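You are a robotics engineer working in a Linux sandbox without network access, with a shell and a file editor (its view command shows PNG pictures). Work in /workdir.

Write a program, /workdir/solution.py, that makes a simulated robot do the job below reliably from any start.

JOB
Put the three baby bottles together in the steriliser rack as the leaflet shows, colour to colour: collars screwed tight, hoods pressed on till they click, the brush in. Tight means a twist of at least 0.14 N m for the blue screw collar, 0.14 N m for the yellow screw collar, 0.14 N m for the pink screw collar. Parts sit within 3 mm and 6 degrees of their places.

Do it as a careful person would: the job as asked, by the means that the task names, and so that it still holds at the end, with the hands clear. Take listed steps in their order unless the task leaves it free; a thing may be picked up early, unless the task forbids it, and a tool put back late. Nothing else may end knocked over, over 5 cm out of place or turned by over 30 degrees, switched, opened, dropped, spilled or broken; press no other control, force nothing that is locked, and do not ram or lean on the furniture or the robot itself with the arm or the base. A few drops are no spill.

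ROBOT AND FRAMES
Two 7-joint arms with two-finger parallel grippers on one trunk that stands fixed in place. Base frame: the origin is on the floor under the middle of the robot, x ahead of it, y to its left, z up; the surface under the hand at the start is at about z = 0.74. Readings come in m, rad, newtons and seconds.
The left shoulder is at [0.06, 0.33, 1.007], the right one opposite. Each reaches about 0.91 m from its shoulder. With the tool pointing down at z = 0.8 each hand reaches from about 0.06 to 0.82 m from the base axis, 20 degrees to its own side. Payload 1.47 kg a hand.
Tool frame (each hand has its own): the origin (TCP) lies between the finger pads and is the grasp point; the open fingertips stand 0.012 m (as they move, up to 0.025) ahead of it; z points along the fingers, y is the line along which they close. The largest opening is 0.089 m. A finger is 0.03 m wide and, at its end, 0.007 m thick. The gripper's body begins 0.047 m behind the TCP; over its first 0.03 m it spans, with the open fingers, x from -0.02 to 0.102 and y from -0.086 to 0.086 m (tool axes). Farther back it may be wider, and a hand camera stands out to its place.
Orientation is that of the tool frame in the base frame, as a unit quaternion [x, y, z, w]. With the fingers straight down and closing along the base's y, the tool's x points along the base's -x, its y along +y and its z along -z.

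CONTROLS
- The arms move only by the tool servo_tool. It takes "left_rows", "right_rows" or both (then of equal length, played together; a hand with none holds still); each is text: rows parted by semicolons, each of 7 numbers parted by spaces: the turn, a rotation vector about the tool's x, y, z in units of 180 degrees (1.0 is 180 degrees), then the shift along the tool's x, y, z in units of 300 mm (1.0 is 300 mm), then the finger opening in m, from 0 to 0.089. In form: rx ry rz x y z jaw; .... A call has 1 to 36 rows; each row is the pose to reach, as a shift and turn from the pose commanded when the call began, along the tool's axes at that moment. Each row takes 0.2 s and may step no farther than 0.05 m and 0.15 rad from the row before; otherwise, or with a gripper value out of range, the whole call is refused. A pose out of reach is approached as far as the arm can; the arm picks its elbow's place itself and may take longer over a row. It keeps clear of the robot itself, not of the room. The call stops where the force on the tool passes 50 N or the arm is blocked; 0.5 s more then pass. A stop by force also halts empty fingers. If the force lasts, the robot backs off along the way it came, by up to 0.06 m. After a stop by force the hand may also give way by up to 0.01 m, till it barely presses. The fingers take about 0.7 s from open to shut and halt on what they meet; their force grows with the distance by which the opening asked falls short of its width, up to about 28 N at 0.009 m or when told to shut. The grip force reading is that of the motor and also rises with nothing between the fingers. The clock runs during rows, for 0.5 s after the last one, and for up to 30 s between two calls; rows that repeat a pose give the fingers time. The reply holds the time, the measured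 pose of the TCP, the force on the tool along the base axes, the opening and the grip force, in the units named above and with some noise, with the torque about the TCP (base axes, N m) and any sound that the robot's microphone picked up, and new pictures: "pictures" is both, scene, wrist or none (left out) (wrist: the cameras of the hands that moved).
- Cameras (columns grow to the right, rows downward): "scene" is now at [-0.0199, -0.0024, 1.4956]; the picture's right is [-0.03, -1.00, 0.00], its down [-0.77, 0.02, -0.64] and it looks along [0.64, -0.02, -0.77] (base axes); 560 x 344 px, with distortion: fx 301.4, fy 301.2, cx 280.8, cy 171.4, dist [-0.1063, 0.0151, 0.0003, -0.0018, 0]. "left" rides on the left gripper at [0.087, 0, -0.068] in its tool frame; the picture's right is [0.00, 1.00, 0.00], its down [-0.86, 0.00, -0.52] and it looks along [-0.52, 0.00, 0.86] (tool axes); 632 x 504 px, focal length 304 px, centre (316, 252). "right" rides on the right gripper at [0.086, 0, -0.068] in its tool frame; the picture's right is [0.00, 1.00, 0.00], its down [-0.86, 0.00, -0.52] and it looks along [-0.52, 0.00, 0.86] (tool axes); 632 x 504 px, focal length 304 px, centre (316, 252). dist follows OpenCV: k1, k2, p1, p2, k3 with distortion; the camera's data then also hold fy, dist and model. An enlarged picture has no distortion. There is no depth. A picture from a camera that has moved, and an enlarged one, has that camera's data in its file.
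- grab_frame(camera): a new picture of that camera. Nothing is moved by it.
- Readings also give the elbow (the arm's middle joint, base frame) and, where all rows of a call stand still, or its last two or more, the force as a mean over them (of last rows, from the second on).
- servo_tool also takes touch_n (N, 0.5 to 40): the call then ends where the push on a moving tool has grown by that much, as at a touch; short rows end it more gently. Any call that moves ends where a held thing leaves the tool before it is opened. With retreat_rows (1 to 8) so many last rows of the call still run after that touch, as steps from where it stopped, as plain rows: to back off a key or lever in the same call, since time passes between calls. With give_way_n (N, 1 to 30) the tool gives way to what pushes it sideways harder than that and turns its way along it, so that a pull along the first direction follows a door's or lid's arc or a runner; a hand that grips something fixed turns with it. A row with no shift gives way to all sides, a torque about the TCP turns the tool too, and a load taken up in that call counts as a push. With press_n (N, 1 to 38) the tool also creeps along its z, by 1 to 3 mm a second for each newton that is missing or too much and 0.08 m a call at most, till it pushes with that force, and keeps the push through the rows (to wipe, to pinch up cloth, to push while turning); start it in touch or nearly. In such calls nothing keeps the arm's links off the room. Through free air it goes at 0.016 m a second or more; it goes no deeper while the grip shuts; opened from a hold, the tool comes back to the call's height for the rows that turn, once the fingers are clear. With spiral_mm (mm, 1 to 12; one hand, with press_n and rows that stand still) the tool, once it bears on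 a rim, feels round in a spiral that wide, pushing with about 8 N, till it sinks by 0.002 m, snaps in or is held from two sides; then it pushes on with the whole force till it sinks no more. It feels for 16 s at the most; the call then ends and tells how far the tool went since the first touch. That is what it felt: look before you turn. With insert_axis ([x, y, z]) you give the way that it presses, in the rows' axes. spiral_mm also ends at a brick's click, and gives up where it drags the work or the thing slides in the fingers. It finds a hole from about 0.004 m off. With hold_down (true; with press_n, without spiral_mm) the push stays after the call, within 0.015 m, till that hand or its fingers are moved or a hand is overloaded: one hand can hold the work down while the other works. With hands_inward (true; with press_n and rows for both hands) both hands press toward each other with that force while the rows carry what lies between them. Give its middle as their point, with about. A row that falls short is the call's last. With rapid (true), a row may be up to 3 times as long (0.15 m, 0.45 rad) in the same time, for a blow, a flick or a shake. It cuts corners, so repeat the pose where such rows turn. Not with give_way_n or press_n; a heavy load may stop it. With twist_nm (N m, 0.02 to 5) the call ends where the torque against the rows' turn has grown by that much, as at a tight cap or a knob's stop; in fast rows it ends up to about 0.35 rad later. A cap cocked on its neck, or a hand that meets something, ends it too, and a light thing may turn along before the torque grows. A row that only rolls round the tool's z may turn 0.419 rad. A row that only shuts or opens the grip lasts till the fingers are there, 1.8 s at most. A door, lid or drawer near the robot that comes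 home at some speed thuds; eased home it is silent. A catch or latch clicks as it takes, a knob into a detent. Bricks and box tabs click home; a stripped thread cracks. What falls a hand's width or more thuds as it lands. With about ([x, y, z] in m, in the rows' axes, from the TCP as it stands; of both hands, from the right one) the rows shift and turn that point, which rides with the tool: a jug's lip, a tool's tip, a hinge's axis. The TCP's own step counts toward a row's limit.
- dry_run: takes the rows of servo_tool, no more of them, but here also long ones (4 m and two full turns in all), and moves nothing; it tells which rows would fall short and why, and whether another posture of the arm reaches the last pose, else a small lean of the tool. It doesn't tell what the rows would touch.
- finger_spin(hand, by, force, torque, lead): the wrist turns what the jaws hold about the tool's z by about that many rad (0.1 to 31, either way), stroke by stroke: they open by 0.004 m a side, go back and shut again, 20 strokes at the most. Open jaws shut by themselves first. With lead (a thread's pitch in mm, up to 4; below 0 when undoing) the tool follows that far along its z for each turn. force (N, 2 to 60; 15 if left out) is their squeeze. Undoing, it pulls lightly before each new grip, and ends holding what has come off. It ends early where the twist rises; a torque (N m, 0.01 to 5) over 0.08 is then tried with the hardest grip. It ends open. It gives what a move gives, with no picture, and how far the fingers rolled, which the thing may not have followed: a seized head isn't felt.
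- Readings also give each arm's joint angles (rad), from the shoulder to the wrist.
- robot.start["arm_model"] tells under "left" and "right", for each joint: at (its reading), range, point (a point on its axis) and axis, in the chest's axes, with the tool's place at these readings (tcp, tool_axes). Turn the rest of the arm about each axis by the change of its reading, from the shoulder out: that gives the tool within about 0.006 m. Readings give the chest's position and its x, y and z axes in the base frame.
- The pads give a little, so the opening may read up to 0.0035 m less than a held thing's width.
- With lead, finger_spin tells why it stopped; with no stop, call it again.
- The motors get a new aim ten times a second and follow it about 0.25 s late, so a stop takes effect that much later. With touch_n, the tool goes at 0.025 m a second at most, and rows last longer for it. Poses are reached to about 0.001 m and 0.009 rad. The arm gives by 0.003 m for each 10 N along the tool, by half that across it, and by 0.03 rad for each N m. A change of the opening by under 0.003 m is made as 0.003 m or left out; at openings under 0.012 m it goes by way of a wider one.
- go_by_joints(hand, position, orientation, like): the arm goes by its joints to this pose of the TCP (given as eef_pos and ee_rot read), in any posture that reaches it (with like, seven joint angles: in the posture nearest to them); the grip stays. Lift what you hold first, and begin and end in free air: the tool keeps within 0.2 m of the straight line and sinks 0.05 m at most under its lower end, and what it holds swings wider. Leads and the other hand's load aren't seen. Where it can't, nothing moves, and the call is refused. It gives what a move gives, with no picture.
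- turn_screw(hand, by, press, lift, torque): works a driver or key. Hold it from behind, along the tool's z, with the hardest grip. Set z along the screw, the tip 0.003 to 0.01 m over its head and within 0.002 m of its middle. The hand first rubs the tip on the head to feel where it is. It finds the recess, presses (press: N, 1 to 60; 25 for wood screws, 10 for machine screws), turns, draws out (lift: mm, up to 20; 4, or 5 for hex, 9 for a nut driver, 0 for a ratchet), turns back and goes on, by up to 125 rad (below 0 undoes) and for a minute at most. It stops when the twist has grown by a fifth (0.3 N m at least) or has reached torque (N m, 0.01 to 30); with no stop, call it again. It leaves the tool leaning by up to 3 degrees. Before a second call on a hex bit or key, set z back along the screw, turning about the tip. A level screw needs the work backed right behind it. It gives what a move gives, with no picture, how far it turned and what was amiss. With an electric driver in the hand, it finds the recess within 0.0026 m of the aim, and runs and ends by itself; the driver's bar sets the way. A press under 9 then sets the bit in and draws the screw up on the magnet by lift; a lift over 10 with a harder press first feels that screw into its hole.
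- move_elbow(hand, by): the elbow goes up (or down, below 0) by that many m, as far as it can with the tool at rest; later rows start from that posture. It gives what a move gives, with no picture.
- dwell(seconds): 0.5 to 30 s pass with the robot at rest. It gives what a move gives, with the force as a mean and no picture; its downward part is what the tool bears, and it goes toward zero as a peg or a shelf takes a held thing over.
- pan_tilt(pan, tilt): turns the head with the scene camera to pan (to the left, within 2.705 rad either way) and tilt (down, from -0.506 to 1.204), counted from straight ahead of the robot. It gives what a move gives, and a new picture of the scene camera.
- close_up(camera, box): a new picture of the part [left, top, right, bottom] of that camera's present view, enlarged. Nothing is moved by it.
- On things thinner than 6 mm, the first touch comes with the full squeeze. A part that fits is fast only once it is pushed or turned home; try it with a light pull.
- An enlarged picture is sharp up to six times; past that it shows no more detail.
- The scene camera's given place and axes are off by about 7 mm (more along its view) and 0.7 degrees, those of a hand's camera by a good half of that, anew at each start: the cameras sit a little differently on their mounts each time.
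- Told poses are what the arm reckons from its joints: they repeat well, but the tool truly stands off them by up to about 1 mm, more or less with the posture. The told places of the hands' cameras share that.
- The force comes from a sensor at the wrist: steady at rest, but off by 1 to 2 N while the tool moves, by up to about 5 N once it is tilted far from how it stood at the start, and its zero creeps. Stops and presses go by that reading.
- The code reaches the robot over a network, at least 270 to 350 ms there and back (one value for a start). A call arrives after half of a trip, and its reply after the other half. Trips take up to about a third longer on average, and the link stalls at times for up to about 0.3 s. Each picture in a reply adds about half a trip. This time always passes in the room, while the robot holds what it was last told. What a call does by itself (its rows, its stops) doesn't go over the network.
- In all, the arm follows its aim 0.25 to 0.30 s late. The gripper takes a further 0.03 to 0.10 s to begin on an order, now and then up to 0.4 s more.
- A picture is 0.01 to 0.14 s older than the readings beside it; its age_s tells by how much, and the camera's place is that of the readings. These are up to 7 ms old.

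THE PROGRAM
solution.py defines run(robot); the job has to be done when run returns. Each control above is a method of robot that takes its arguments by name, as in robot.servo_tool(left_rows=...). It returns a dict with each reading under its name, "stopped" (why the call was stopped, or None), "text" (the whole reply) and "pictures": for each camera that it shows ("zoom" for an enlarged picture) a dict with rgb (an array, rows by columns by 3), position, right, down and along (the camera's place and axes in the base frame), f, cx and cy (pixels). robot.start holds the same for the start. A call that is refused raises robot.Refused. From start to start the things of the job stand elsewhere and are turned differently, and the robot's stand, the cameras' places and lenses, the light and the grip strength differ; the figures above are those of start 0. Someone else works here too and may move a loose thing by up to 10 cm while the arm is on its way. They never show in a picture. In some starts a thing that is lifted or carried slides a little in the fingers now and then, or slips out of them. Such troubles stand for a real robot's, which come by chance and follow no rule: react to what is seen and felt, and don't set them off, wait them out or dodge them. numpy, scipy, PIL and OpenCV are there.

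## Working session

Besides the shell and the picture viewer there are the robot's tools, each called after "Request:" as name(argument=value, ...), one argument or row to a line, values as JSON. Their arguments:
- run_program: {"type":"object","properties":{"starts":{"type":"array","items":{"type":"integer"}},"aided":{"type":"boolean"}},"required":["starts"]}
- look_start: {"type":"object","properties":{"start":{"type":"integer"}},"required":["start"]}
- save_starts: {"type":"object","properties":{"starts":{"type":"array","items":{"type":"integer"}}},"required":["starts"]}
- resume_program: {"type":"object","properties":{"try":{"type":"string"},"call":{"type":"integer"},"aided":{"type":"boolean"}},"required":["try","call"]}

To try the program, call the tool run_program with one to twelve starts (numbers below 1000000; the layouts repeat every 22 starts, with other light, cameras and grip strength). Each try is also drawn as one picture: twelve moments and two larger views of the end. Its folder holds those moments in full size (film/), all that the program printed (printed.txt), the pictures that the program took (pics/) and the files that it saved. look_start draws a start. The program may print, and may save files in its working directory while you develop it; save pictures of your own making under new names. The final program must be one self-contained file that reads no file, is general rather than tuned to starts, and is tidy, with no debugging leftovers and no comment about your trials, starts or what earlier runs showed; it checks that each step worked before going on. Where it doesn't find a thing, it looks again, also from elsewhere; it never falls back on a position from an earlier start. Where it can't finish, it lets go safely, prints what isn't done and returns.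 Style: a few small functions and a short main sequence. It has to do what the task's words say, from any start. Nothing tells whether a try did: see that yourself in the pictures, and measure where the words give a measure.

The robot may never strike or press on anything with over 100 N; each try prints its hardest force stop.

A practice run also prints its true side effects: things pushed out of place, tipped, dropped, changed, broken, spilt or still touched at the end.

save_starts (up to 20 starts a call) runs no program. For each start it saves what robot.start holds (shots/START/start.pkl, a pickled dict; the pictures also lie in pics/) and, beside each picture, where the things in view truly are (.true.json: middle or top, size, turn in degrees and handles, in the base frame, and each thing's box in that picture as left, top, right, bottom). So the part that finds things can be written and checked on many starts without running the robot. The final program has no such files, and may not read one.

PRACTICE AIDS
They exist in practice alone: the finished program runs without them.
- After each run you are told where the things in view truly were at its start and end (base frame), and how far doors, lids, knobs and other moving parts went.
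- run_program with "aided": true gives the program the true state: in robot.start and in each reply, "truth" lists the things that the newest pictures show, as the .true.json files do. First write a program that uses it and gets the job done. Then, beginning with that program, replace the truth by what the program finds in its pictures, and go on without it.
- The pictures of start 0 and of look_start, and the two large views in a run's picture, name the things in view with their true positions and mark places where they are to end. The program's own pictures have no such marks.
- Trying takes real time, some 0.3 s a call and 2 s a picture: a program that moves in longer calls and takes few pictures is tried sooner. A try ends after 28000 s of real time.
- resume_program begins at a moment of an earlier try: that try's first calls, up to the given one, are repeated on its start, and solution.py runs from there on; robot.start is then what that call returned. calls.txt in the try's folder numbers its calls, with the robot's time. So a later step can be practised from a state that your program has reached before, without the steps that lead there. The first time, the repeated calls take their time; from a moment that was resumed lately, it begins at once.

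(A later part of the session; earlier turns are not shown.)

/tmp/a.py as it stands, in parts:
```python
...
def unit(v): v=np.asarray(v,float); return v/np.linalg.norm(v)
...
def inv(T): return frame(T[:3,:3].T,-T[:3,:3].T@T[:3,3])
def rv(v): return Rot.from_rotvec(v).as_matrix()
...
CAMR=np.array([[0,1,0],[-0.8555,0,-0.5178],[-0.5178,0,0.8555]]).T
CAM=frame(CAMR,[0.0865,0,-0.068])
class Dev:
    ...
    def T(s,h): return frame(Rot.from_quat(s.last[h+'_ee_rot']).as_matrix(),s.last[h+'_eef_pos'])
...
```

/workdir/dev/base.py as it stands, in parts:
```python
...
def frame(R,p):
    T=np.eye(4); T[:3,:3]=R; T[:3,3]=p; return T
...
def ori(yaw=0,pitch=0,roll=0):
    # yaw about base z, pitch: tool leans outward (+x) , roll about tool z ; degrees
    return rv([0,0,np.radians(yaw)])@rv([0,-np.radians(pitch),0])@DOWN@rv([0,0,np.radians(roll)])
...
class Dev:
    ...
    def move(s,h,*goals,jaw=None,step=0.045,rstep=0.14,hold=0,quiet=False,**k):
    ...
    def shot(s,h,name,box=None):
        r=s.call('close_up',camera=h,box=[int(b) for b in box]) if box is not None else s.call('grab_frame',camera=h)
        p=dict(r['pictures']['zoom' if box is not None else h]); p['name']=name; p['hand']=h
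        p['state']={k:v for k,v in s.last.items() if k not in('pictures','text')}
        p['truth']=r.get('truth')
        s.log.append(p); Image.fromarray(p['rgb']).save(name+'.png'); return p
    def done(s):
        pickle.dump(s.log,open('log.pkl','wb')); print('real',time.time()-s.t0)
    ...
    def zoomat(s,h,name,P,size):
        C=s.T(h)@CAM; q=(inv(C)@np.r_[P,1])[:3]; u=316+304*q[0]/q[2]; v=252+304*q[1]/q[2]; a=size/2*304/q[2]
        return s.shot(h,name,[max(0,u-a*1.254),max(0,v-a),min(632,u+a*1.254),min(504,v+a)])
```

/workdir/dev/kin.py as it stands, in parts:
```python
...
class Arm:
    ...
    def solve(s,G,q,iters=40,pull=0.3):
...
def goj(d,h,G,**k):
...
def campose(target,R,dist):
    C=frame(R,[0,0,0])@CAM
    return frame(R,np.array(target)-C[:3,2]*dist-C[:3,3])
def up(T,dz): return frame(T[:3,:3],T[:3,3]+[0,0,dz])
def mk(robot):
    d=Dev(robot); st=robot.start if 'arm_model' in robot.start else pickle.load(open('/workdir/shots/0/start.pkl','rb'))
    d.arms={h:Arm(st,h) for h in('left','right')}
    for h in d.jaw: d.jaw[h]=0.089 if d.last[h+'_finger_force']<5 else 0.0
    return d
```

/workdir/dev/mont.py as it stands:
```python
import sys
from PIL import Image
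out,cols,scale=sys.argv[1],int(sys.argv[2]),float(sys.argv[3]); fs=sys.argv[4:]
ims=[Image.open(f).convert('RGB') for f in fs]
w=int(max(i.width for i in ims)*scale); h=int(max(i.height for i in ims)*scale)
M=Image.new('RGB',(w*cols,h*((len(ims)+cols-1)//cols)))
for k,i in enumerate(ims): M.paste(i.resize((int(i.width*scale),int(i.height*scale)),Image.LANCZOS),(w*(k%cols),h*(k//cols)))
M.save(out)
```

View /workdir/v.png

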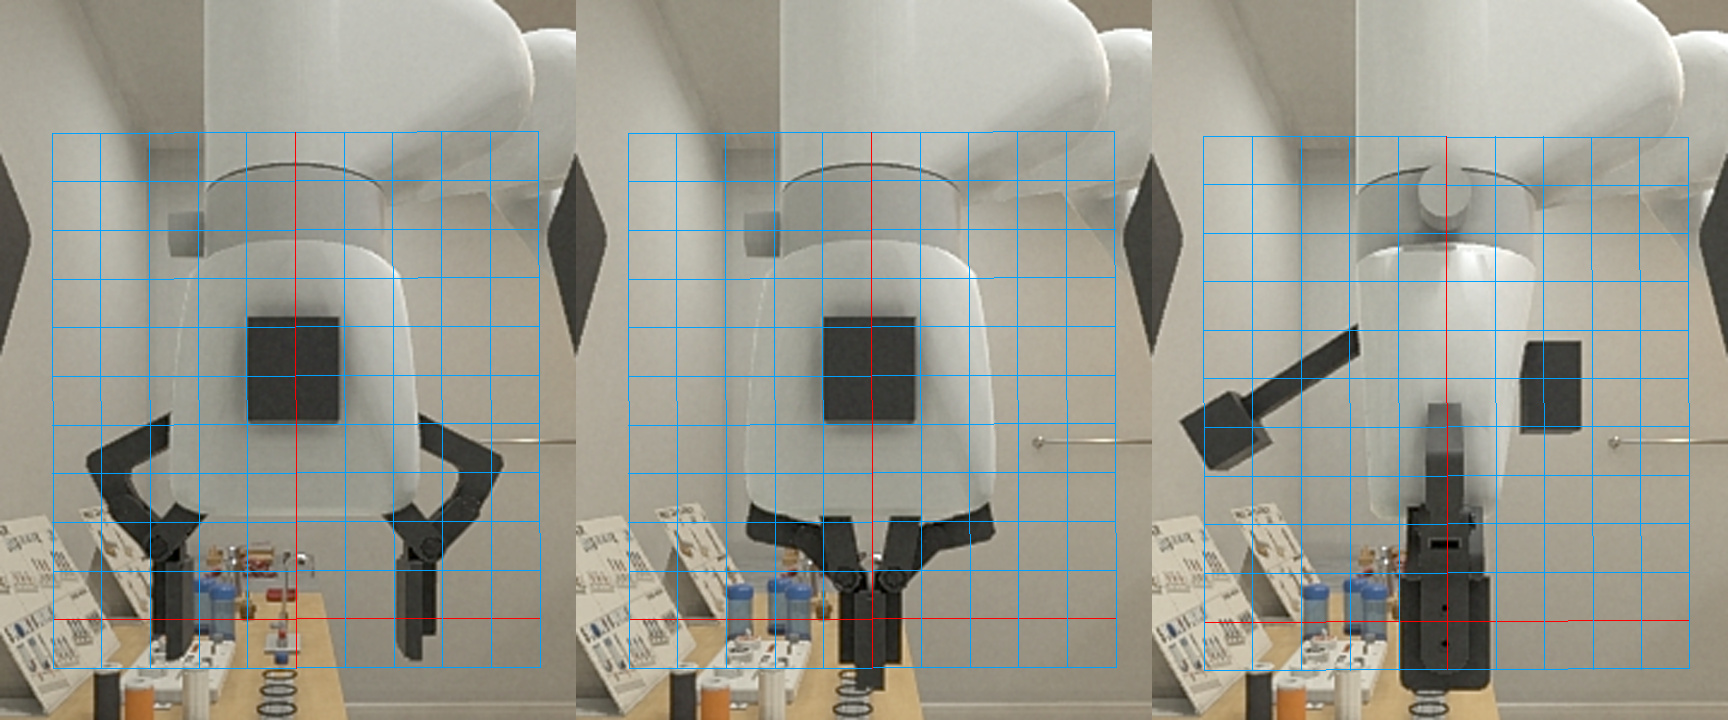

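Request:
save_starts(
  starts=[22,23,24,25,26,27,28,29,30,31,32,33,34,35,36,37,38,39,40,41],
)

```text
shots/22: start.pkl, pics/000_scene.true.json, pics/000_right.true.json, pics/000_left.true.json
shots/23: start.pkl, pics/000_scene.true.json, pics/000_right.true.json, pics/000_left.true.json
shots/24: start.pkl, pics/000_scene.true.json, pics/000_right.true.json, pics/000_left.true.json
shots/25: start.pkl, pics/000_scene.true.json, pics/000_right.true.json, pics/000_left.true.json
shots/26: start.pkl, pics/000_scene.true.json, pics/000_right.true.json, pics/000_left.true.json
shots/27: start.pkl, pics/000_scene.true.json, pics/000_right.true.json, pics/000_left.true.json
shots/28: start.pkl, pics/000_scene.true.json, pics/000_right.true.json, pics/000_left.true.json
shots/29: start.pkl, pics/000_scene.true.json, pics/000_right.true.json, pics/000_left.true.json
shots/30: start.pkl, pics/000_scene.true.json, pics/000_right.true.json, pics/000_left.true.json
shots/31: start.pkl, pics/000_scene.true.json, pics/000_right.true.json, pics/000_left.true.json
shots/32: start.pkl, pics/000_scene.true.json, pics/000_right.true.json, pics/000_left.true.json
shots/33: start.pkl, pics/000_scene.true.json, pics/000_right.true.json, pics/000_left.true.json
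shots/34: start.pkl, pics/000_scene.true.json, pics/000_right.true.json, pics/000_left.true.json
shots/35: start.pkl, pics/000_scene.true.json, pics/000_right.true.json, pics/000_left.true.json
shots/36: start.pkl, pics/000_scene.true.json, pics/000_right.true.json, pics/000_left.true.json
shots/37: start.pkl, pics/000_scene.true.json, pics/000_right.true.json, pics/000_left.true.json
shots/38: start.pkl, pics/000_scene.true.json, pics/000_right.true.json, pics/000_left.true.json
shots/39: start.pkl, pics/000_scene.true.json, pics/000_right.true.json, pics/000_left.true.json
shots/40: start.pkl, pics/000_scene.true.json, pics/000_right.true.json, pics/000_left.true.json
shots/41: start.pkl, pics/000_scene.true.json, pics/000_right.true.json, pics/000_left.true.json
```

```bash
cd /workdir; cat dev/base.py > /tmp/a.py; cat >> /tmp/a.py <<'EOF'
import cv2
from scipy.ndimage import map_coordinates
from scipy.optimize import least_squares
# picked in the 3x enlarged crop of start 12 right (offset 0,274), with a guessed tool x for each
def back(u,v,x=None,y=None):
    d=CAMR@np.array([(u-316)/303.9,(v-252)/303.9,1]); o=CAM[:3,3]
    t=(x-o[0])/d[0] if x is not None else (y-o[1])/d[1]
    return o+t*d
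for s,h in((0,'left'),(0,'right'),(12,'right')):
  pass
ims=[]
for s in range(42):
    d=pickle.load(open(f'shots/{s}/start.pkl','rb'))
    for h in('left','right'): ims.append(d['pictures'][h]['rgb'])
M=np.mean([(i.max(2)<55) for i in ims],0); M=(M+M[:,::-1])/2
im=cv2.resize((M[274:504,0:260]*255).astype(np.uint8),None,fx=4,fy=4,interpolation=cv2.INTER_CUBIC); im=np.dstack([im]*3)
cs,_=cv2.findContours((im[...,0]>127).astype(np.uint8),cv2.RETR_EXTERNAL,cv2.CHAIN_APPROX_NONE); cv2.drawContours(im,cs,-1,(0,255,0),1)
W=0.0445
L=np.array([[.012,W,.011,-.012,W,.011],[-.015,W,.007,-.015,W,-.025],[.016,W+.007,.009,.016,W+.007,-.002],[.009,W+.0125,-.003,.009,W+.0125,-.022],[.014,W+.002,.012,.014,W+.0065,.012],[.008,.072,-.045,.008,.08,-.056]])
def pr(X):
    q=(inv(CAM)@np.r_[X*[1,-1,1],1])[:3]; return tuple(int(v) for v in((np.array([316+304*q[0]/q[2],252+304*q[1]/q[2]])-[0,274])*4))
for l in L: cv2.line(im,pr(l[:3]),pr(l[3:]),(255,0,0),2)
Image.fromarray(im).save('v.png')
EOF
python3 /tmp/a.py
```

```text
(no output)
```

View /workdir/v.png

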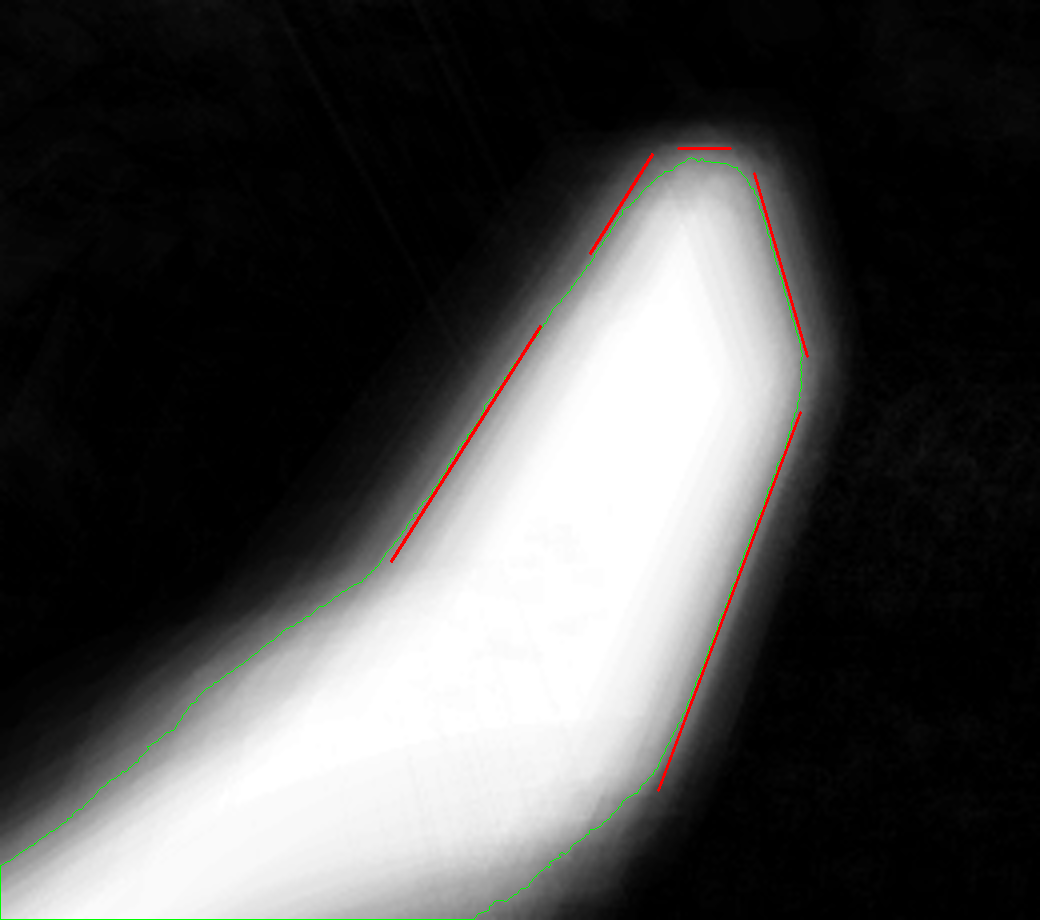

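```bash
cd /workdir; cat dev/base.py > /tmp/a.py; cat >> /tmp/a.py <<'EOF'
import cv2
from scipy.ndimage import map_coordinates
from scipy.optimize import least_squares
def back(u,v,x):
    d=CAMR@np.array([(u-316)/303.9,(v-252)/303.9,1]); o=CAM[:3,3]
    return (o+(x-o[0])/d[0]*d)*[1,-1,1]
W=0.0445
L=np.array([[.010,W,.011,-.010,W,.011],[-.015,W,.005,-.015,W,-.018],[.016,W+.007,.007,.016,W+.007,.0],[.009,W+.0125,-.003,.009,W+.0125,-.018],[.014,W+.006,.012,.014,W+.0025,.012],
  [*back(40,274+180,.008),*back(8,274+209,.008)]])
L[:,[1,4]]-=W
print(L)
N=[14,14,6,12,6,10]
def pts(L,w):
    A=[];B=[]
    for l,n in zip(L,N):
        t=np.linspace(0,1,n)[:,None]; A.append(l[:3]*(1-t)+l[3:]*t+[0,w/2,0]); B.append(np.tile(unit(l[3:]-l[:3]),(n,1)))
    A=np.vstack(A);B=np.vstack(B)
    return np.vstack([A*[1,-1,1],A]),np.vstack([B*[1,-1,1],B])
def proj(X,x):
    R=CAMR@rv(x[3:6]); q=(X-CAM[:3,3]-x[:3])@R
    return q[...,:2]/q[...,2:]*303.9+[316,252]
def samp(g,u): return map_coordinates(g,[u[...,1]-OFF,u[...,0]-OFF],order=1,mode='nearest')
OFF=0.5
SIGN=None
def normals(X,D,x):
    u=proj(X,x); t=proj(X+D*1e-4,x)-u; n=t[:,::-1]*[1,-1]; n/=np.linalg.norm(n,axis=1)[:,None]
    mid=proj(np.c_[X[:,0]*0+.003,np.sign(X[:,1])*np.maximum(.049,np.abs(X[:,1])-.006),np.minimum(-.006,X[:,2])],x)
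    return u,n*np.sign(((u-mid)*n).sum(1))[:,None]
def calib(rgb,w,L,x=None):
    g=rgb.astype(np.float32).max(2); X,D=pts(L,w)
    if x is None:
        x=np.zeros(6); u,n=normals(X,D,x)
        dark=cv2.GaussianBlur(np.clip(g,35,75),(0,0),2)
        G=np.stack(np.meshgrid(*[np.arange(-.010,.0101,.001)]*3),-1).reshape(-1,1,3)
        U=proj(X[None]-G,x); sc=(samp(dark,U+3*n)-samp(dark,U-3*n)).mean(1); x[:3]=G[sc.argmax(),0]
    for reach in(5,3,3):
        u,n=normals(X,D,x); s=np.arange(-reach-1,reach+1.01,.25)
        P=samp(g,u[:,None]+n[:,None]*s[:,None]); d=P[:,6:]-P[:,:-6]; d=np.maximum(d,0)*(P[:,:-6]<70)
        k=d.argmax(1); sm=s[3:-3]; wt=np.maximum(d-0.5*d.max(1)[:,None],0)*(np.abs(sm-sm[k][:,None])<1.6)+1e-9
        E=u+n*((wt*sm).sum(1)/wt.sum(1))[:,None]; ok=(d.max(1)>15)&(u[:,0]>4)&(u[:,0]<628)&(u[:,1]<500)
        f=lambda x:np.r_[((proj(X,x)-E)*n).sum(1)*ok/0.3,x[:3]/.004,x[3:]/.004]
        x=least_squares(f,x,loss='soft_l1',x_scale=.001).x
    return x,E,n,ok,((proj(X,x)-E)*n).sum(1)
data=[]
for s in range(42):
    d=pickle.load(open(f'shots/{s}/start.pkl','rb'))
    for h in('left','right'): data.append([d['pictures'][h]['rgb'],d[h+'_grip_width'],None])
idx=np.tile(np.repeat(np.arange(len(N)),N),2)
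# free numbers: (line, columns)
free=[(0,[2,5]),(1,[0,3]),(2,[1,4]),(3,[1,4]),(4,[2,5]),(5,[1]),(5,[4]),(5,[0,3]),(0,[1,4]),(1,[1,4])]
for it in range(6):
    out=[calib(r,w,L,x) for r,w,x in data]
    for d,o in zip(data,out): d[2]=o[0]
    Xs=np.array([o[0] for o in out]); R=np.array([np.where(o[3],o[4],np.nan) for o in out])
    print(it,'mean',Xs.mean(0)*1000,'sd',Xs.std(0)*1000,'res',np.nanmedian(np.abs(R)),[round(np.nanmedian(R[:,idx==k]),2) for k in range(len(N))])
    # reduced normal equations for the line numbers
    H=np.zeros((len(free),)*2); b=np.zeros(len(free))
    for (r,w,_),(x,E,n,ok,res) in zip(data,out):
        f=lambda L,x:((proj(pts(L,w)[0],x)-E)*n).sum(1)
        wt=ok/0.3/np.sqrt(1+(res/0.3)**2)**1
        Jx=np.array([(f(L,x+1e-6*e)-res)/1e-6 for e in np.eye(6)]).T*wt[:,None]
        JL=[]
        for i,c in free:
            M=L.copy(); M[i,c]+=1e-6; JL.append((f(M,x)-res)/1e-6)
        JL=np.array(JL).T*wt[:,None]
        Jx=np.vstack([Jx,np.eye(6)/.004]); JL=np.vstack([JL,np.zeros((6,len(free)))]); r=np.r_[res*wt,x/.004]
        Pm=np.eye(len(r))-Jx@np.linalg.pinv(Jx); H+=JL.T@Pm@JL; b+=JL.T@Pm@r
    H+=np.diag([1]*8+[400,400])/.001**2
    dl=-np.linalg.solve(H,b)
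    for (i,c),v in zip(free,dl): L[i,c]+=v
print(np.round(L*1000,2)); print(np.sort(np.nanmedian(np.abs(R),1))[-8:]); print(np.abs(Xs).max(0)*1000); print(np.round(np.nanmedian(R,0),1))
pickle.dump((L,Xs),open('/tmp/fing.pkl','wb'))
EOF
cp /tmp/a.py dev/fingfit.py; time python3 /tmp/a.py
```

```text
[[ 0.01    0.      0.011  -0.01    0.      0.011 ]
 [-0.015   0.      0.005  -0.015   0.     -0.018 ]
 [ 0.016   0.007   0.007   0.016   0.007   0.    ]
 [ 0.009   0.0125 -0.003   0.009   0.0125 -0.018 ]
 [ 0.014   0.006   0.012   0.014   0.0025  0.012 ]
 [ 0.008   0.0211 -0.0311  0.008   0.0236 -0.037 ]]
0 mean [-0.2159 -0.2496  1.1771 -3.5285  0.0433 -0.41  ] sd [ 4.2527  2.5464  2.9072 18.9296  3.8534  3.4491] res 0.4381743461057665 [np.float64(-0.29), np.float64(0.33), np.float64(1.25), np.float64(-0.6), np.float64(0.35), np.float64(1.56)]
1 mean [-0.7215 -0.2236  0.0988  8.5409 -0.1763 -0.4243] sd [3.4415 2.3532 4.1302 5.5298 3.8446 3.6084] res 0.14290015149541913 [np.float64(-0.02), np.float64(0.05), np.float64(0.1), np.float64(-0.04), np.float64(0.07), np.float64(-0.17)]
2 mean [-0.3846 -0.2114  0.1674  4.4045 -0.2639 -0.3984] sd [3.3067 2.3398 4.2549 4.0455 3.8891 3.6208] res 0.1312043124687411 [np.float64(0.0), np.float64(-0.0), np.float64(-0.0), np.float64(0.02), np.float64(0.02), np.float64(-0.12)]
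3 mean [-0.2068 -0.1871  0.2096  1.304  -0.4471 -0.3495] sd [3.2781 2.3241 4.2723 4.1162 4.1069 3.6078] res 0.1315815268177679 [np.float64(-0.0), np.float64(0.01), np.float64(-0.0), np.float64(-0.0), np.float64(0.0), np.float64(0.01)]
4 mean [-0.2127 -0.1933  0.1273  1.0005 -0.4033 -0.364 ] sd [3.2701 2.2826 4.2642 4.1102 3.9867 3.6159] res 0.13538111634763011 [np.float64(-0.0), np.float64(0.0), np.float64(0.0), np.float64(-0.01), np.float64(0.0), np.float64(0.0)]
5 mean [-0.2353 -0.1816  0.068   0.8797 -0.4877 -0.3383] sd [3.2658 2.2715 4.2661 4.1777 3.9837 3.606 ] res 0.13600299853640954 [np.float64(-0.0), np.float64(0.0), np.float64(0.01), np.float64(-0.02), np.float64(0.0), np.float64(-0.0)]
[[ 10.     0.01  10.54 -10.     0.01  10.54]
 [-14.27  -0.08   5.   -14.27  -0.08 -18.  ]
 [ 16.     6.76   7.    16.     6.76   0.  ]
 [  9.    12.92  -3.     9.    12.92 -18.  ]
 [ 14.     6.    11.45  14.     2.5   11.45]
 [ 15.04  14.19 -31.05  15.04  16.08 -36.96]]
[0.2208 0.2224 0.2489 0.2606 0.2619 0.2792 0.3062 0.3393]
[ 7.8319  5.7392  9.0168 10.9792 10.0486 10.0134]
[-0.  -0.  -0.  -0.  -0.  -0.  -0.  -0.   0.   0.   0.   0.   0.1  0.1  0.   0.  -0.   0.   0.   0.   0.  -0.   0.   0.  -0.  -0.1 -0.1  0.   0.1  0.   0.   0.1  0.  -0.   0.1  0.   0.1  0.  -0.
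 -0.  -0.1 -0.1 -0.1 -0.1 -0.1 -0.1 -0.  -0.  -0.  -0.   0.   0.   0.5  0.3  0.  -0.3 -0.6 -0.5 -0.1  1.5  3.1  nan -0.  -0.  -0.  -0.  -0.  -0.  -0.  -0.  -0.   0.  -0.   0.   0.1  0.   0.1  0.1
  0.   0.1 -0.   0.   0.  -0.   0.  -0.  -0.  -0.1 -0.  -0.  -0.  -0.  -0.  -0.  -0.  -0.   0.1  0.1  0.1  0.   0.   0.  -0.   0.  -0.1 -0.  -0.1 -0.1 -0.  -0.  -0.  -0.   0.1  0.   0.6  0.1 -0.1
 -0.5 -0.6 -0.6  0.1  1.4  3.   0.5]/tmp/a.py:133: RuntimeWarning: All-NaN slice encountered
  print(np.round(L*1000,2)); print(np.sort(np.nanmedian(np.abs(R),1))[-8:]); print(np.abs(Xs).max(0)*1000); print(np.round(np.nanmedian(R,0),1))

real	0m22.725s
user	0m22.191s
sys	0m0.687s
```

```bash
cd /workdir; sed -i 's/\[\*back(40,274+180,.008),\*back(8,274+209,.008)\]/[*back(41,274+179,.015),*back(27,274+192,.015)]/; s/N=\[14,14,6,12,6,10\]/N=[14,14,6,12,6,6]/' dev/fingfit.py; python3 dev/fingfit.py 2>/dev/null | tail -14; cd dev;  cat > e3.py <<'EOF'
def run(robot):
    d=mk(robot)
    r=robot.grab_frame(camera='left'); print([k for k in r], r['text'])
    tr=robot.start['truth']
    if any(t['name']=='blue baby bottle' and t['tilt']==90 for t in tr):
        # start 0
        d.shot('left','c_left'); d.shot('right','c_right')
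        goj(d,'left',frame(ori(180),[0.35,0.45,1.05]))
        P=[0.625,-0.441,0.768]
        goj(d,'right',campose(P,ori(180,30),0.22)); d.shot('right','bl0'); d.zoomat('right','bl',P,0.11)
        P=[0.643,-0.157,0.808]
        V=campose(P,ori(0,50),0.24); goj(d,'right',up(V,0.12)); d.move('right',V); d.shot('right','br0'); d.zoomat('right','br',P,0.14); d.zoomat('right','bp',[0.757,-0.279,0.808],0.14)
        d.move('right',up(V,0.12))
        P=[0.555,0.02,0.78]
        V=campose(P,ori(15,40),0.25); goj(d,'right',up(V,0.1)); d.move('right',V); d.shot('right','ra0'); d.zoomat('right','ra',P,0.13)
    else:
        d.shot('left','c_left'); d.shot('right','c_right')
        P=[0.491,0.338,0.773]
        V=campose(P,ori(0,48),0.2); V=up(V,0.0); goj(d,'left',up(V,0.15)); d.move('left',V); d.shot('left','te0'); d.zoomat('left','te',P,0.07); d.zoomat('left','pg',[0.51,0.36,0.78],0.13)
        d.move('left',up(V,0.15))
        S=np.array([0.40,0.0,1.02]); G=frame(ori(90),[0.491,0.338,0.796])
        goj(d,'left',up(G,0.2)); d.move('left',up(G,0.1),jaw=0.03); d.move('left',G)
        for j in (0.014,0.011,0.008,0.004,0.0): d.move('left',G,jaw=j)
        d.shot('left','teat_in')
        d.move('left',up(G,0.2))
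        goj(d,'right',campose(S+[0,0,-0.025],ori(90,59),0.22))
        d.move('left',frame(ori(250),S)); d.zoomat('right','teat_side',S+[0,0,-0.025],0.09)
        d.move('left',frame(rv([-0.7,0,0])@ori(250),S)); d.zoomat('right','teat_under',S+[0,-0.01,-0.02],0.09)
    d.done()
EOF
cat base.py kin.py e3.py > ../solution.py
```

```text
3 mean [-0.2341 -0.2125  0.0465  0.7705 -0.2433 -0.3318] sd [3.2809 2.2804 4.3181 4.2443 3.6024 3.5437] res 0.1282574266446558 [np.float64(-0.01), np.float64(0.02), np.float64(0.02), np.float64(-0.03), np.float64(0.01), np.float64(0.02)]
4 mean [-0.2726 -0.2141  0.0202  1.0706 -0.2326 -0.3355] sd [3.2709 2.2712 4.3307 4.2284 3.6401 3.539 ] res 0.1279362524603145 [np.float64(-0.0), np.float64(0.0), np.float64(-0.0), np.float64(-0.02), np.float64(0.0), np.float64(0.0)]
5 mean [-0.302  -0.2135  0.0212  1.2085 -0.2357 -0.3322] sd [3.2668 2.2684 4.3363 4.2308 3.6594 3.5379] res 0.12758300509955173 [np.float64(-0.0), np.float64(-0.0), np.float64(-0.01), np.float64(-0.01), np.float64(0.0), np.float64(0.0)]
[[ 10.    -0.    10.53 -10.    -0.    10.53]
 [-14.22  -0.12   5.   -14.22  -0.12 -18.  ]
 [ 16.     6.72   7.    16.     6.72   0.  ]
 [  9.    12.89  -3.     9.    12.89 -18.  ]
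 [ 14.     6.    11.41  14.     2.5   11.41]
 [ 14.42  15.91 -34.15  14.42  15.49 -36.67]]
[0.2124 0.2246 0.2394 0.2579 0.27   0.2843 0.3436 0.4122]
[ 7.851   5.7682  9.4227 12.1561 10.7138  9.7606]
[-0.  -0.  -0.  -0.  -0.  -0.  -0.  -0.   0.   0.   0.   0.   0.1  0.1  0.   0.  -0.   0.   0.   0.1  0.  -0.   0.  -0.  -0.  -0.1 -0.1 -0.   0.   0.   0.   0.  -0.   0.   0.1  0.1  0.   0.  -0.
  0.  -0.1 -0.  -0.1 -0.1 -0.1 -0.1 -0.  -0.  -0.  -0.   0.1  0.   0.2 -0.5 -0.3 -0.3  0.4  1.2 -0.  -0.  -0.  -0.  -0.  -0.   0.  -0.  -0.   0.  -0.   0.   0.1  0.   0.   0.1  0.   0.1 -0.   0.
 -0.  -0.  -0.  -0.  -0.  -0.1 -0.  -0.  -0.  -0.1 -0.  -0.  -0.  -0.   0.1  0.1  0.1  0.1  0.   0.   0.   0.  -0.1 -0.1 -0.1 -0.1 -0.  -0.  -0.  -0.   0.1  0.   0.2 -0.6 -0.2 -0.2  0.4  1.2]
```

Request:
run_program(
  starts=[0,7],
  aided=true,
)

```text
start 0: the program ran to its end; ended at 22 s after 17 calls; force stops 0; side effects: none; picture: runs/007_start0/film.png
truly, at the start (base frame, m): blue baby bottle middle [0.625, -0.441, 0.768], turned 180.0 degrees; vent tube middle [0.739, 0.248, 0.766], turned 45.0 degrees; rubber teat middle [0.577, 0.398, 0.773], turned -179.0 degrees; yellow baby bottle middle [0.667, 0.245, 0.808], turned 89.0 degrees; vent tube middle [0.448, 0.022, 0.777], turned -136.0 degrees; rubber teat middle [0.655, 0.392, 0.773], turned 11.0 degrees; pink baby bottle middle [0.757, -0.279, 0.808], turned -118.0 degrees; vent tube middle [0.782, 0.475, 0.754], turned -56.0 degrees; rubber teat middle [0.464, 0.316, 0.773], turned 25.0 degrees; teat brush middle [0.643, -0.157, 0.808], turned -163.0 degrees; blue screw collar middle [0.462, -0.157, 0.766], turned 25.0 degrees; blue bottle hood middle [0.679, 0.161, 0.773], turned -109.0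 degrees; yellow screw collar middle [0.493, -0.361, 0.762], turned 17.0 degrees; yellow bottle hood middle [0.602, -0.222, 0.773], turned 67.0 degrees; pink screw collar middle [0.448, -0.265, 0.764], turned 138.0 degrees; pink bottle hood middle [0.552, 0.326, 0.773], turned -2.0 degrees
truly, at the end (base frame, m): vent tube middle [0.739, 0.248, 0.766], turned 45.0 degrees; rubber teat middle [0.577, 0.398, 0.773], turned -179.0 degrees; yellow baby bottle middle [0.667, 0.245, 0.808], turned 89.0 degrees; vent tube middle [0.448, 0.022, 0.777], turned -136.0 degrees; rubber teat middle [0.655, 0.392, 0.773], turned 11.0 degrees; pink baby bottle middle [0.757, -0.279, 0.808], turned -118.0 degrees; vent tube middle [0.782, 0.475, 0.754], turned -56.0 degrees; rubber teat middle [0.464, 0.316, 0.773], turned 25.0 degrees; teat brush middle [0.643, -0.157, 0.808], turned -163.0 degrees; blue screw collar middle [0.462, -0.157, 0.766], turned 25.0 degrees; blue bottle hood middle [0.679, 0.161, 0.773], turned -109.0 degrees; yellow screw collar middle [0.493, -0.361, 0.762], turned 17.0 degrees; yellow bottle hood middle [0.602, -0.222, 0.773], turned 67.0 degrees; pink screw collar middle [0.448, -0.265, 0.764], turned 138.0 degrees; pink bottle hood middle [0.552, 0.326, 0.773], turned -2.0 degrees; steriliser rack middle [0.565, 0.053, 0.77], turned -90.0 degrees
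['stopped', 'text', 'taken', 'truth', 'pictures'] taken
#3 goj left t=5.6 dt=5.6 real=3.0 err=[-0.5  0.2 -0.1] [-0.23 -0.23  0.11] dq=[ 0.006   0.003  -0.0048 -0.0033 -0.0019  0.0057 -0.0009] e=0.0000 None 
refused it found no way there; nothing moved [-0.1146  1.0137 -0.0598  0.8235 -0.0243  1.7463 -0.1621] 0.24752357685694343
#6 goj right t=10.1 dt=4.5 real=1.5 err=[-0.1  0.4  0.2] [ 0.   -0.05  0.  ] dq=[ 0.0071  0.0008 -0.0057 -0.0014 -0.0092  0.0037  0.0077] e=0.0000 None 
#7 right t=11.5 real=0.7 p=[0.5135, -0.1572, 0.8671] err=[ 0.2 -0.2  0.1] [-0.15 -0.16 -0.06] F=[-0.3, -0.4, 0.3] M=[0.03, 0.01, 0.05] w=0.0887 g=0.1 stop=None right joints allow a turn about the tool's z of: [3.665, -2.269]
#11 right t=15.4 real=1.0 p=[0.5133, -0.1574, 0.9871] err=[ 0.3 -0.4 -0. ] [0.  0.2 0. ] F=[-0.1, -0.2, 0.4] M=[0.01, 0.03, 0.02] w=0.0887 g=0.1 stop=None right joints allow a turn about the tool's z of: [6.283, -1.396]
#12 goj right t=17.8 dt=2.4 real=1.2 err=[ 0.1 -1.2  0.1] [-0.01  0.02  0.09] dq=[-0.0201 -0.0014  0.0155  0.0028  0.0056 -0.0058 -0.0036] e=0.0000 None 
#13 right t=20.1 real=1.6 p=[0.4328, -0.0124, 0.8642] err=[-0.2  0.3  0.1] [-0.   -0.13  0.07] F=[-0.1, -0.2, 0.5] M=[0.0, 0.03, 0.01] w=0.0887 g=0.2 stop=None right joints allow a turn about the tool's z of: [4.189, -1.745]
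real 21.33821201324463

start 7: the program ran to its end; ended at 39 s after 24 calls; force stops 0; side effects: baby teat0 is still touched; picture: runs/007_start7/film.png
truly, at the start (base frame, m): blue baby bottle middle [0.727, -0.112, 0.808], turned -14.0 degrees; vent tube middle [0.706, 0.464, 0.766], turned 96.0 degrees; rubber teat middle [0.491, 0.338, 0.773], turned -165.0 degrees; yellow baby bottle middle [0.693, 0.088, 0.808], turned 15.0 degrees; vent tube middle [0.642, 0.311, 0.766], turned 127.0 degrees; rubber teat middle [0.569, 0.275, 0.773], turned 83.0 degrees; pink baby bottle middle [0.697, -0.246, 0.808], turned 79.0 degrees; vent tube middle [0.451, 0.074, 0.777], turned -28.0 degrees; rubber teat middle [0.681, 0.381, 0.773], turned 15.0 degrees; teat brush middle [0.723, 0.023, 0.808], turned 90.0 degrees; blue screw collar middle [0.469, -0.133, 0.766], turned 142.0 degrees; blue bottle hood middle [0.759, 0.384, 0.773], turned 32.0 degrees; yellow screw collar middle [0.516, -0.263, 0.766], turned 84.0 degrees; yellow bottle hood middle [0.609, -0.294, 0.773], turned 117.0 degrees; pink screw collar middle [0.608, -0.092, 0.766], turned 90.0 degrees; pink bottle hood middle [0.442, 0.19, 0.769], turned -2.0 degrees
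truly, at the end (base frame, m): blue baby bottle middle [0.727, -0.112, 0.808], turned -14.0 degrees; vent tube middle [0.706, 0.466, 0.766], turned 96.0 degrees; rubber teat middle [0.401, -0.013, 1.003], turned -3.0 degrees; yellow baby bottle middle [0.693, 0.088, 0.808], turned 15.0 degrees; vent tube middle [0.641, 0.313, 0.766], turned 127.0 degrees; rubber teat middle [0.569, 0.275, 0.773], turned 83.0 degrees; pink baby bottle middle [0.697, -0.246, 0.808], turned 79.0 degrees; vent tube middle [0.451, 0.074, 0.777], turned -28.0 degrees; rubber teat middle [0.681, 0.381, 0.773], turned 15.0 degrees; teat brush middle [0.723, 0.023, 0.808], turned 90.0 degrees; blue screw collar middle [0.469, -0.133, 0.766], turned 142.0 degrees; blue bottle hood middle [0.759, 0.384, 0.773], turned 32.0 degrees; yellow screw collar middle [0.516, -0.263, 0.766], turned 84.0 degrees; pink screw collar middle [0.608, -0.092, 0.766], turned 90.0 degrees; pink bottle hood middle [0.442, 0.19, 0.769], turned -2.0 degrees; steriliser rack middle [0.565, 0.103, 0.77], turned -90.0 degrees
1] [-0.08 -0.08 -0.16] dq=[ 0.0621  0.0032 -0.0588 -0.0044 -0.0089  0.0036  0.0112] e=0.0000 None 
#10 left t=15.8 real=1.0 p=[0.491, 0.3379, 0.8965] err=[ 0.1  0.  -0.5] [ 0.16 -0.    0.32] F=[-0.2, 0.0, 0.0] M=[0.0, -0.03, 0.0] w=0.0295 g=0.0 stop=None left joints allow a turn about the tool's z of: [1.396, -4.538]
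#11 left t=17.4 real=1.8 p=[0.4901, 0.3378, 0.7952] err=[0.2 0.9 0.8] [-0.16  0.   -0.16] F=[0.0, -0.1, 0.0] M=[0.02, 0.0, 0.01] w=0.0295 g=0.1 stop=None left joints allow a turn about the tool's z of: [1.571, -5.411]
#12 left t=18.4 real=1.8 p=[0.4917, 0.3377, 0.7967] err=[ 0.3 -0.7 -0.7] [-0.16  0.   -0.08] F=[-0.1, 0.1, -0.1] M=[-0.02, -0.01, 0.0] w=0.0205 g=17.9 stop=None left joints allow a turn about the tool's z of: [1.571, -5.411]
#13 left t=20.0 real=1.7 p=[0.4907, 0.3389, 0.7954] err=[-0.9  0.3  0.6] [ 0.32 -0.   -0.16] F=[-0.2, 0.1, -0.1] M=[-0.02, -0.03, 0.0] w=0.0191 g=26.0 stop=None left joints allow a turn about the tool's z of: [1.571, -5.411]
#14 left t=21.1 real=1.5 p=[0.4906, 0.3379, 0.7954] err=[0.1 0.4 0.6] [-0.16  0.    0.4 ] F=[-0.2, 0.1, 0.0] M=[-0.01, -0.03, 0.0] w=0.0191 g=25.7 stop=None left joints allow a turn about the tool's z of: [1.571, -5.411]
#15 left t=22.1 real=1.1 p=[0.4908, 0.3379, 0.7965] err=[ 0.1  0.2 -0.5] [-0.16  0.   -0.16] F=[-0.2, 0.2, -0.1] M=[-0.03, -0.03, 0.0] w=0.0191 g=25.8 stop=None left joints allow a turn about the tool's z of: [1.571, -5.411]
#16 left t=23.2 real=1.1 p=[0.4918, 0.338, 0.7965] err=[ 0.  -0.8 -0.5] [ 0.49 -0.   -0.16] F=[0.0, 0.1, -0.2] M=[-0.01, 0.0, 0.0] w=0.0191 g=25.8 stop=None left joints allow a turn about the tool's z of: [1.571, -5.411]
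#18 left t=25.9 real=2.5 p=[0.4919, 0.3384, 0.996] err=[-0.4 -0.9  0. ] [-0.16  0.   -0.16] F=[-0.3, 0.1, -0.1] M=[-0.01, -0.05, 0.0] w=0.0191 g=25.2 stop=None left joints allow a turn about the tool's z of: [1.396, -4.712]
#19 goj right t=30.9 dt=5.0 real=5.5 err=[ 0.5 -0.6  0.2] [-0.15 -0.08 -0.1 ] dq=[ 0.0176  0.006  -0.0171 -0.0026 -0.0034 -0.0021 -0.0019] e=0.0000 None 
#20 left t=35.7 real=4.8 p=[0.3979, -0.0001, 1.021] err=[-0.8 -1.9 -1. ] [ 0.16 -0.03  0.62] F=[-0.2, -0.4, 0.1] M=[0.05, -0.04, 0.01] w=0.0191 g=25.6 stop=None left joints allow a turn about the tool's z of: [4.887, -1.047]
#22 left t=38.5 real=2.3 p=[0.4002, 0.0003, 1.0197] err=[0.5 0.  0. ] [-0.24  0.11 -0.06] F=[-0.4, 0.1, 0.1] M=[0.0, -0.06, 0.03] w=0.0191 g=25.5 stop=None left joints allow a turn about the tool's z of: [4.363, -1.92]
real 42.916980028152466
```

```bash
cd /workdir; ls -la --time-style=full-iso runs/00[67]*/{solution.py,printed.txt,c_left.png}
```

```text
-rw-r--r-- 1 agent agent 366882 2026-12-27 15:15:03.018634002 +0000 runs/007_start0/c_left.png
-rw-r--r-- 1 agent agent   1330 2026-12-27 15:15:22.359774996 +0000 runs/007_start0/printed.txt
-rw-r--r-- 1 agent agent   8436 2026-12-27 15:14:59.963637185 +0000 runs/007_start0/solution.py
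-rw-r--r-- 1 agent agent 407844 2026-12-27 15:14:59.830633904 +0000 runs/007_start7/c_left.png
-rw-r--r-- 1 agent agent   3206 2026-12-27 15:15:41.030635177 +0000 runs/007_start7/printed.txt
-rw-r--r-- 1 agent agent   8436 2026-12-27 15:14:57.557102923 +0000 runs/007_start7/solution.py
```

```bash
cd /workdir/runs; python3 ../dev/mont.py /workdir/v.png 3 0.85 007_start0/{br,bp,ra}.png 007_start7/{pg,teat_side,teat_under}.png
```

```text
(no output)
```

View /workdir/v.png

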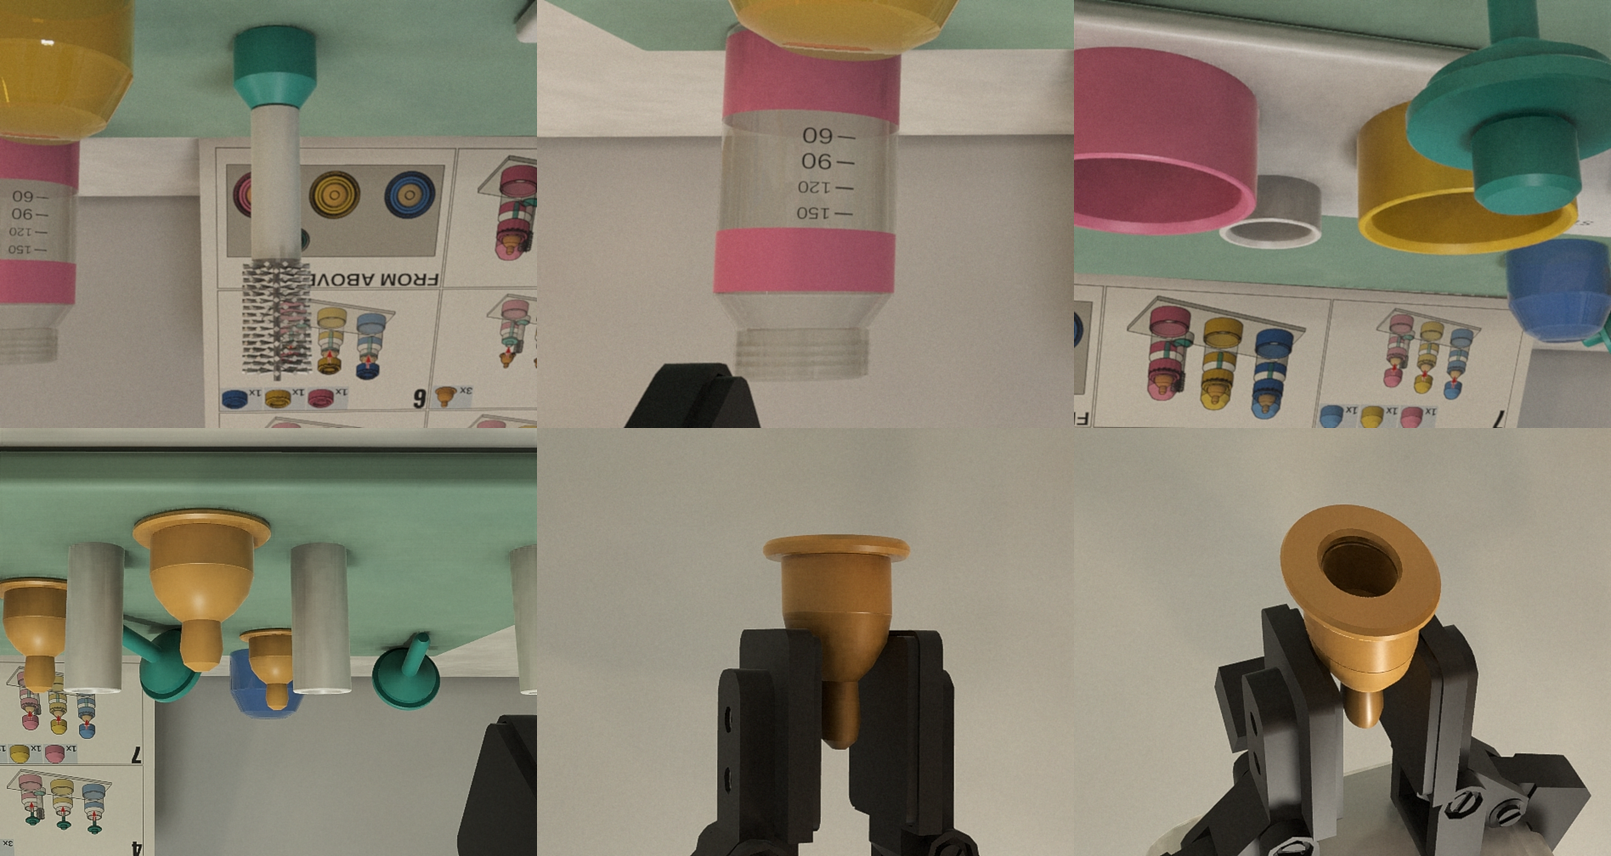

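```bash
cd /workdir; cat dev/base.py > /tmp/a.py; cat >> /tmp/a.py <<'EOF'
import cv2, json
def gains(rgb):
    px=rgb[::4,::4].reshape(-1,3).astype(float)+1
    c=np.log(px[:,[0,2]]/px[:,[1]]); keep=(px.min(1)>70)&(px.max(1)<250); m=np.array([0.03,-0.06])
    for r in(.25,.12,.06,.04): m=np.median(c[keep&(np.abs(c-m).max(1)<r)],0)
    return np.exp(-np.array([m[0],0,m[1]])), np.median(px[keep&(np.abs(c-m).max(1)<r),1])
cols={'blue screw collar':(0,0,255),'blue bottle hood':(0,160,255),'blue baby bottle':(120,120,255),'pink screw collar':(255,0,120),'pink bottle hood':(255,140,200),'pink baby bottle':(255,0,255),'yellow screw collar':(255,255,0),'yellow bottle hood':(140,200,0),'yellow baby bottle':(255,255,200),'rubber teat':(255,100,0),'vent tube':(0,255,200),'teat brush':(0,160,120)}
pl=np.zeros((500,1440,3),np.uint8); H=np.zeros((500,1440)); G=[]; med={k:[] for k in cols}
for s in range(42):
    d=pickle.load(open(f'shots/{s}/start.pkl','rb'))
    for h in('left','right'):
        rgb=d['pictures'][h]['rgb']; g,lv=gains(rgb); G.append([*g,lv])
        im=cv2.GaussianBlur(rgb.astype(np.float32),(0,0),0.8)*g.astype(np.float32)/255; hsv=cv2.cvtColor(im,cv2.COLOR_RGB2HSV)
        ok=hsv[...,2]>0.2; hh=(hsv[...,0][ok]+60)%360
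        np.add.at(H,((499-hsv[...,1][ok]*499).astype(int),np.minimum(1439,(hh*4).astype(int))),1)
        for t in json.load(open(f'shots/{s}/pics/000_{h}.true.json'))['things']:
            if 'box' in t and t['name'] in cols:
                l,tp,r,b=t['box']; c=hsv[tp:b,l:r].reshape(-1,3); c=c[(c[:,1]>0.33)&(c[:,2]>0.2)]
                if len(c)>250: 
                    m=np.median((c[:,0]+60)%360); med[t['name']].append((m,np.median(c[:,1]),np.median(c[:,2])/lv*255))
pl[:]=np.clip(np.log1p(cv2.GaussianBlur(H,(0,0),2))*30,0,160)[...,None]
for k,v in med.items():
    v=np.array(v); print(k,len(v),np.percentile(v[:,0]-60,[3,50,97]),np.percentile(v[:,1],[3,50,97]),np.percentile(v[:,2],[3,50,97]))
    for m,s,_ in v: cv2.circle(pl,(int(m*4),int(499-s*499)),2,cols[k],-1)
for a in range(-60,300,20): cv2.putText(pl,str(a),((a+60)*4,12),0,0.4,(255,255,255)); pl[:,(a+60)*4]=60
G=np.array(G); print(G.min(0),G.max(0))
Image.fromarray(pl).save('v.png')
EOF
python3 /tmp/a.py
```

```text
blue screw collar 70 [212.8394 214.9028 217.2271] [0.4818 0.647  0.6718] [0.4049 0.6712 0.8758]
blue bottle hood 62 [213.145  216.5265 217.8238] [0.4875 0.5192 0.5353] [0.6174 0.7346 0.8685]
blue baby bottle 72 [211.735  213.0625 214.935 ] [0.5656 0.6408 0.6747] [0.5091 0.5802 0.7219]
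pink screw collar 73 [-23.3865 -20.4009 -12.5632] [0.3683 0.4322 0.4624] [0.4874 0.7304 0.9447]
pink bottle hood 47 [-20.061  -17.6403 -14.1004] [0.3968 0.4107 0.4366] [0.6436 0.7878 0.8868]
pink baby bottle 72 [-20.5926 -17.4211 -13.5404] [0.4099 0.4335 0.4543] [0.5773 0.6807 0.9115]
yellow screw collar 67 [42.9585 45.6053 47.7128] [0.6444 0.7246 0.7659] [0.4628 0.6484 0.9401]
yellow bottle hood 70 [43.2239 44.8321 45.6332] [0.586  0.6243 0.6451] [0.7076 0.7654 0.8377]
yellow baby bottle 66 [44.2776 45.5825 46.8033] [0.6328 0.7116 0.7789] [0.5179 0.6834 0.8836]
rubber teat 148 [33.0052 34.8002 36.1164] [0.5378 0.5784 0.6128] [0.5636 0.764  0.9382]
vent tube 149 [168.8116 174.0096 177.641 ] [0.4982 0.5669 0.6295] [0.3984 0.5322 0.6883]
teat brush 28 [-16.5491 172.4176 213.5755] [0.4262 0.5512 0.6163] [0.4708 0.547  0.8093]
[  0.8793   1.       1.     128.    ] [  1.0308   1.       1.1625 196.    ]
```

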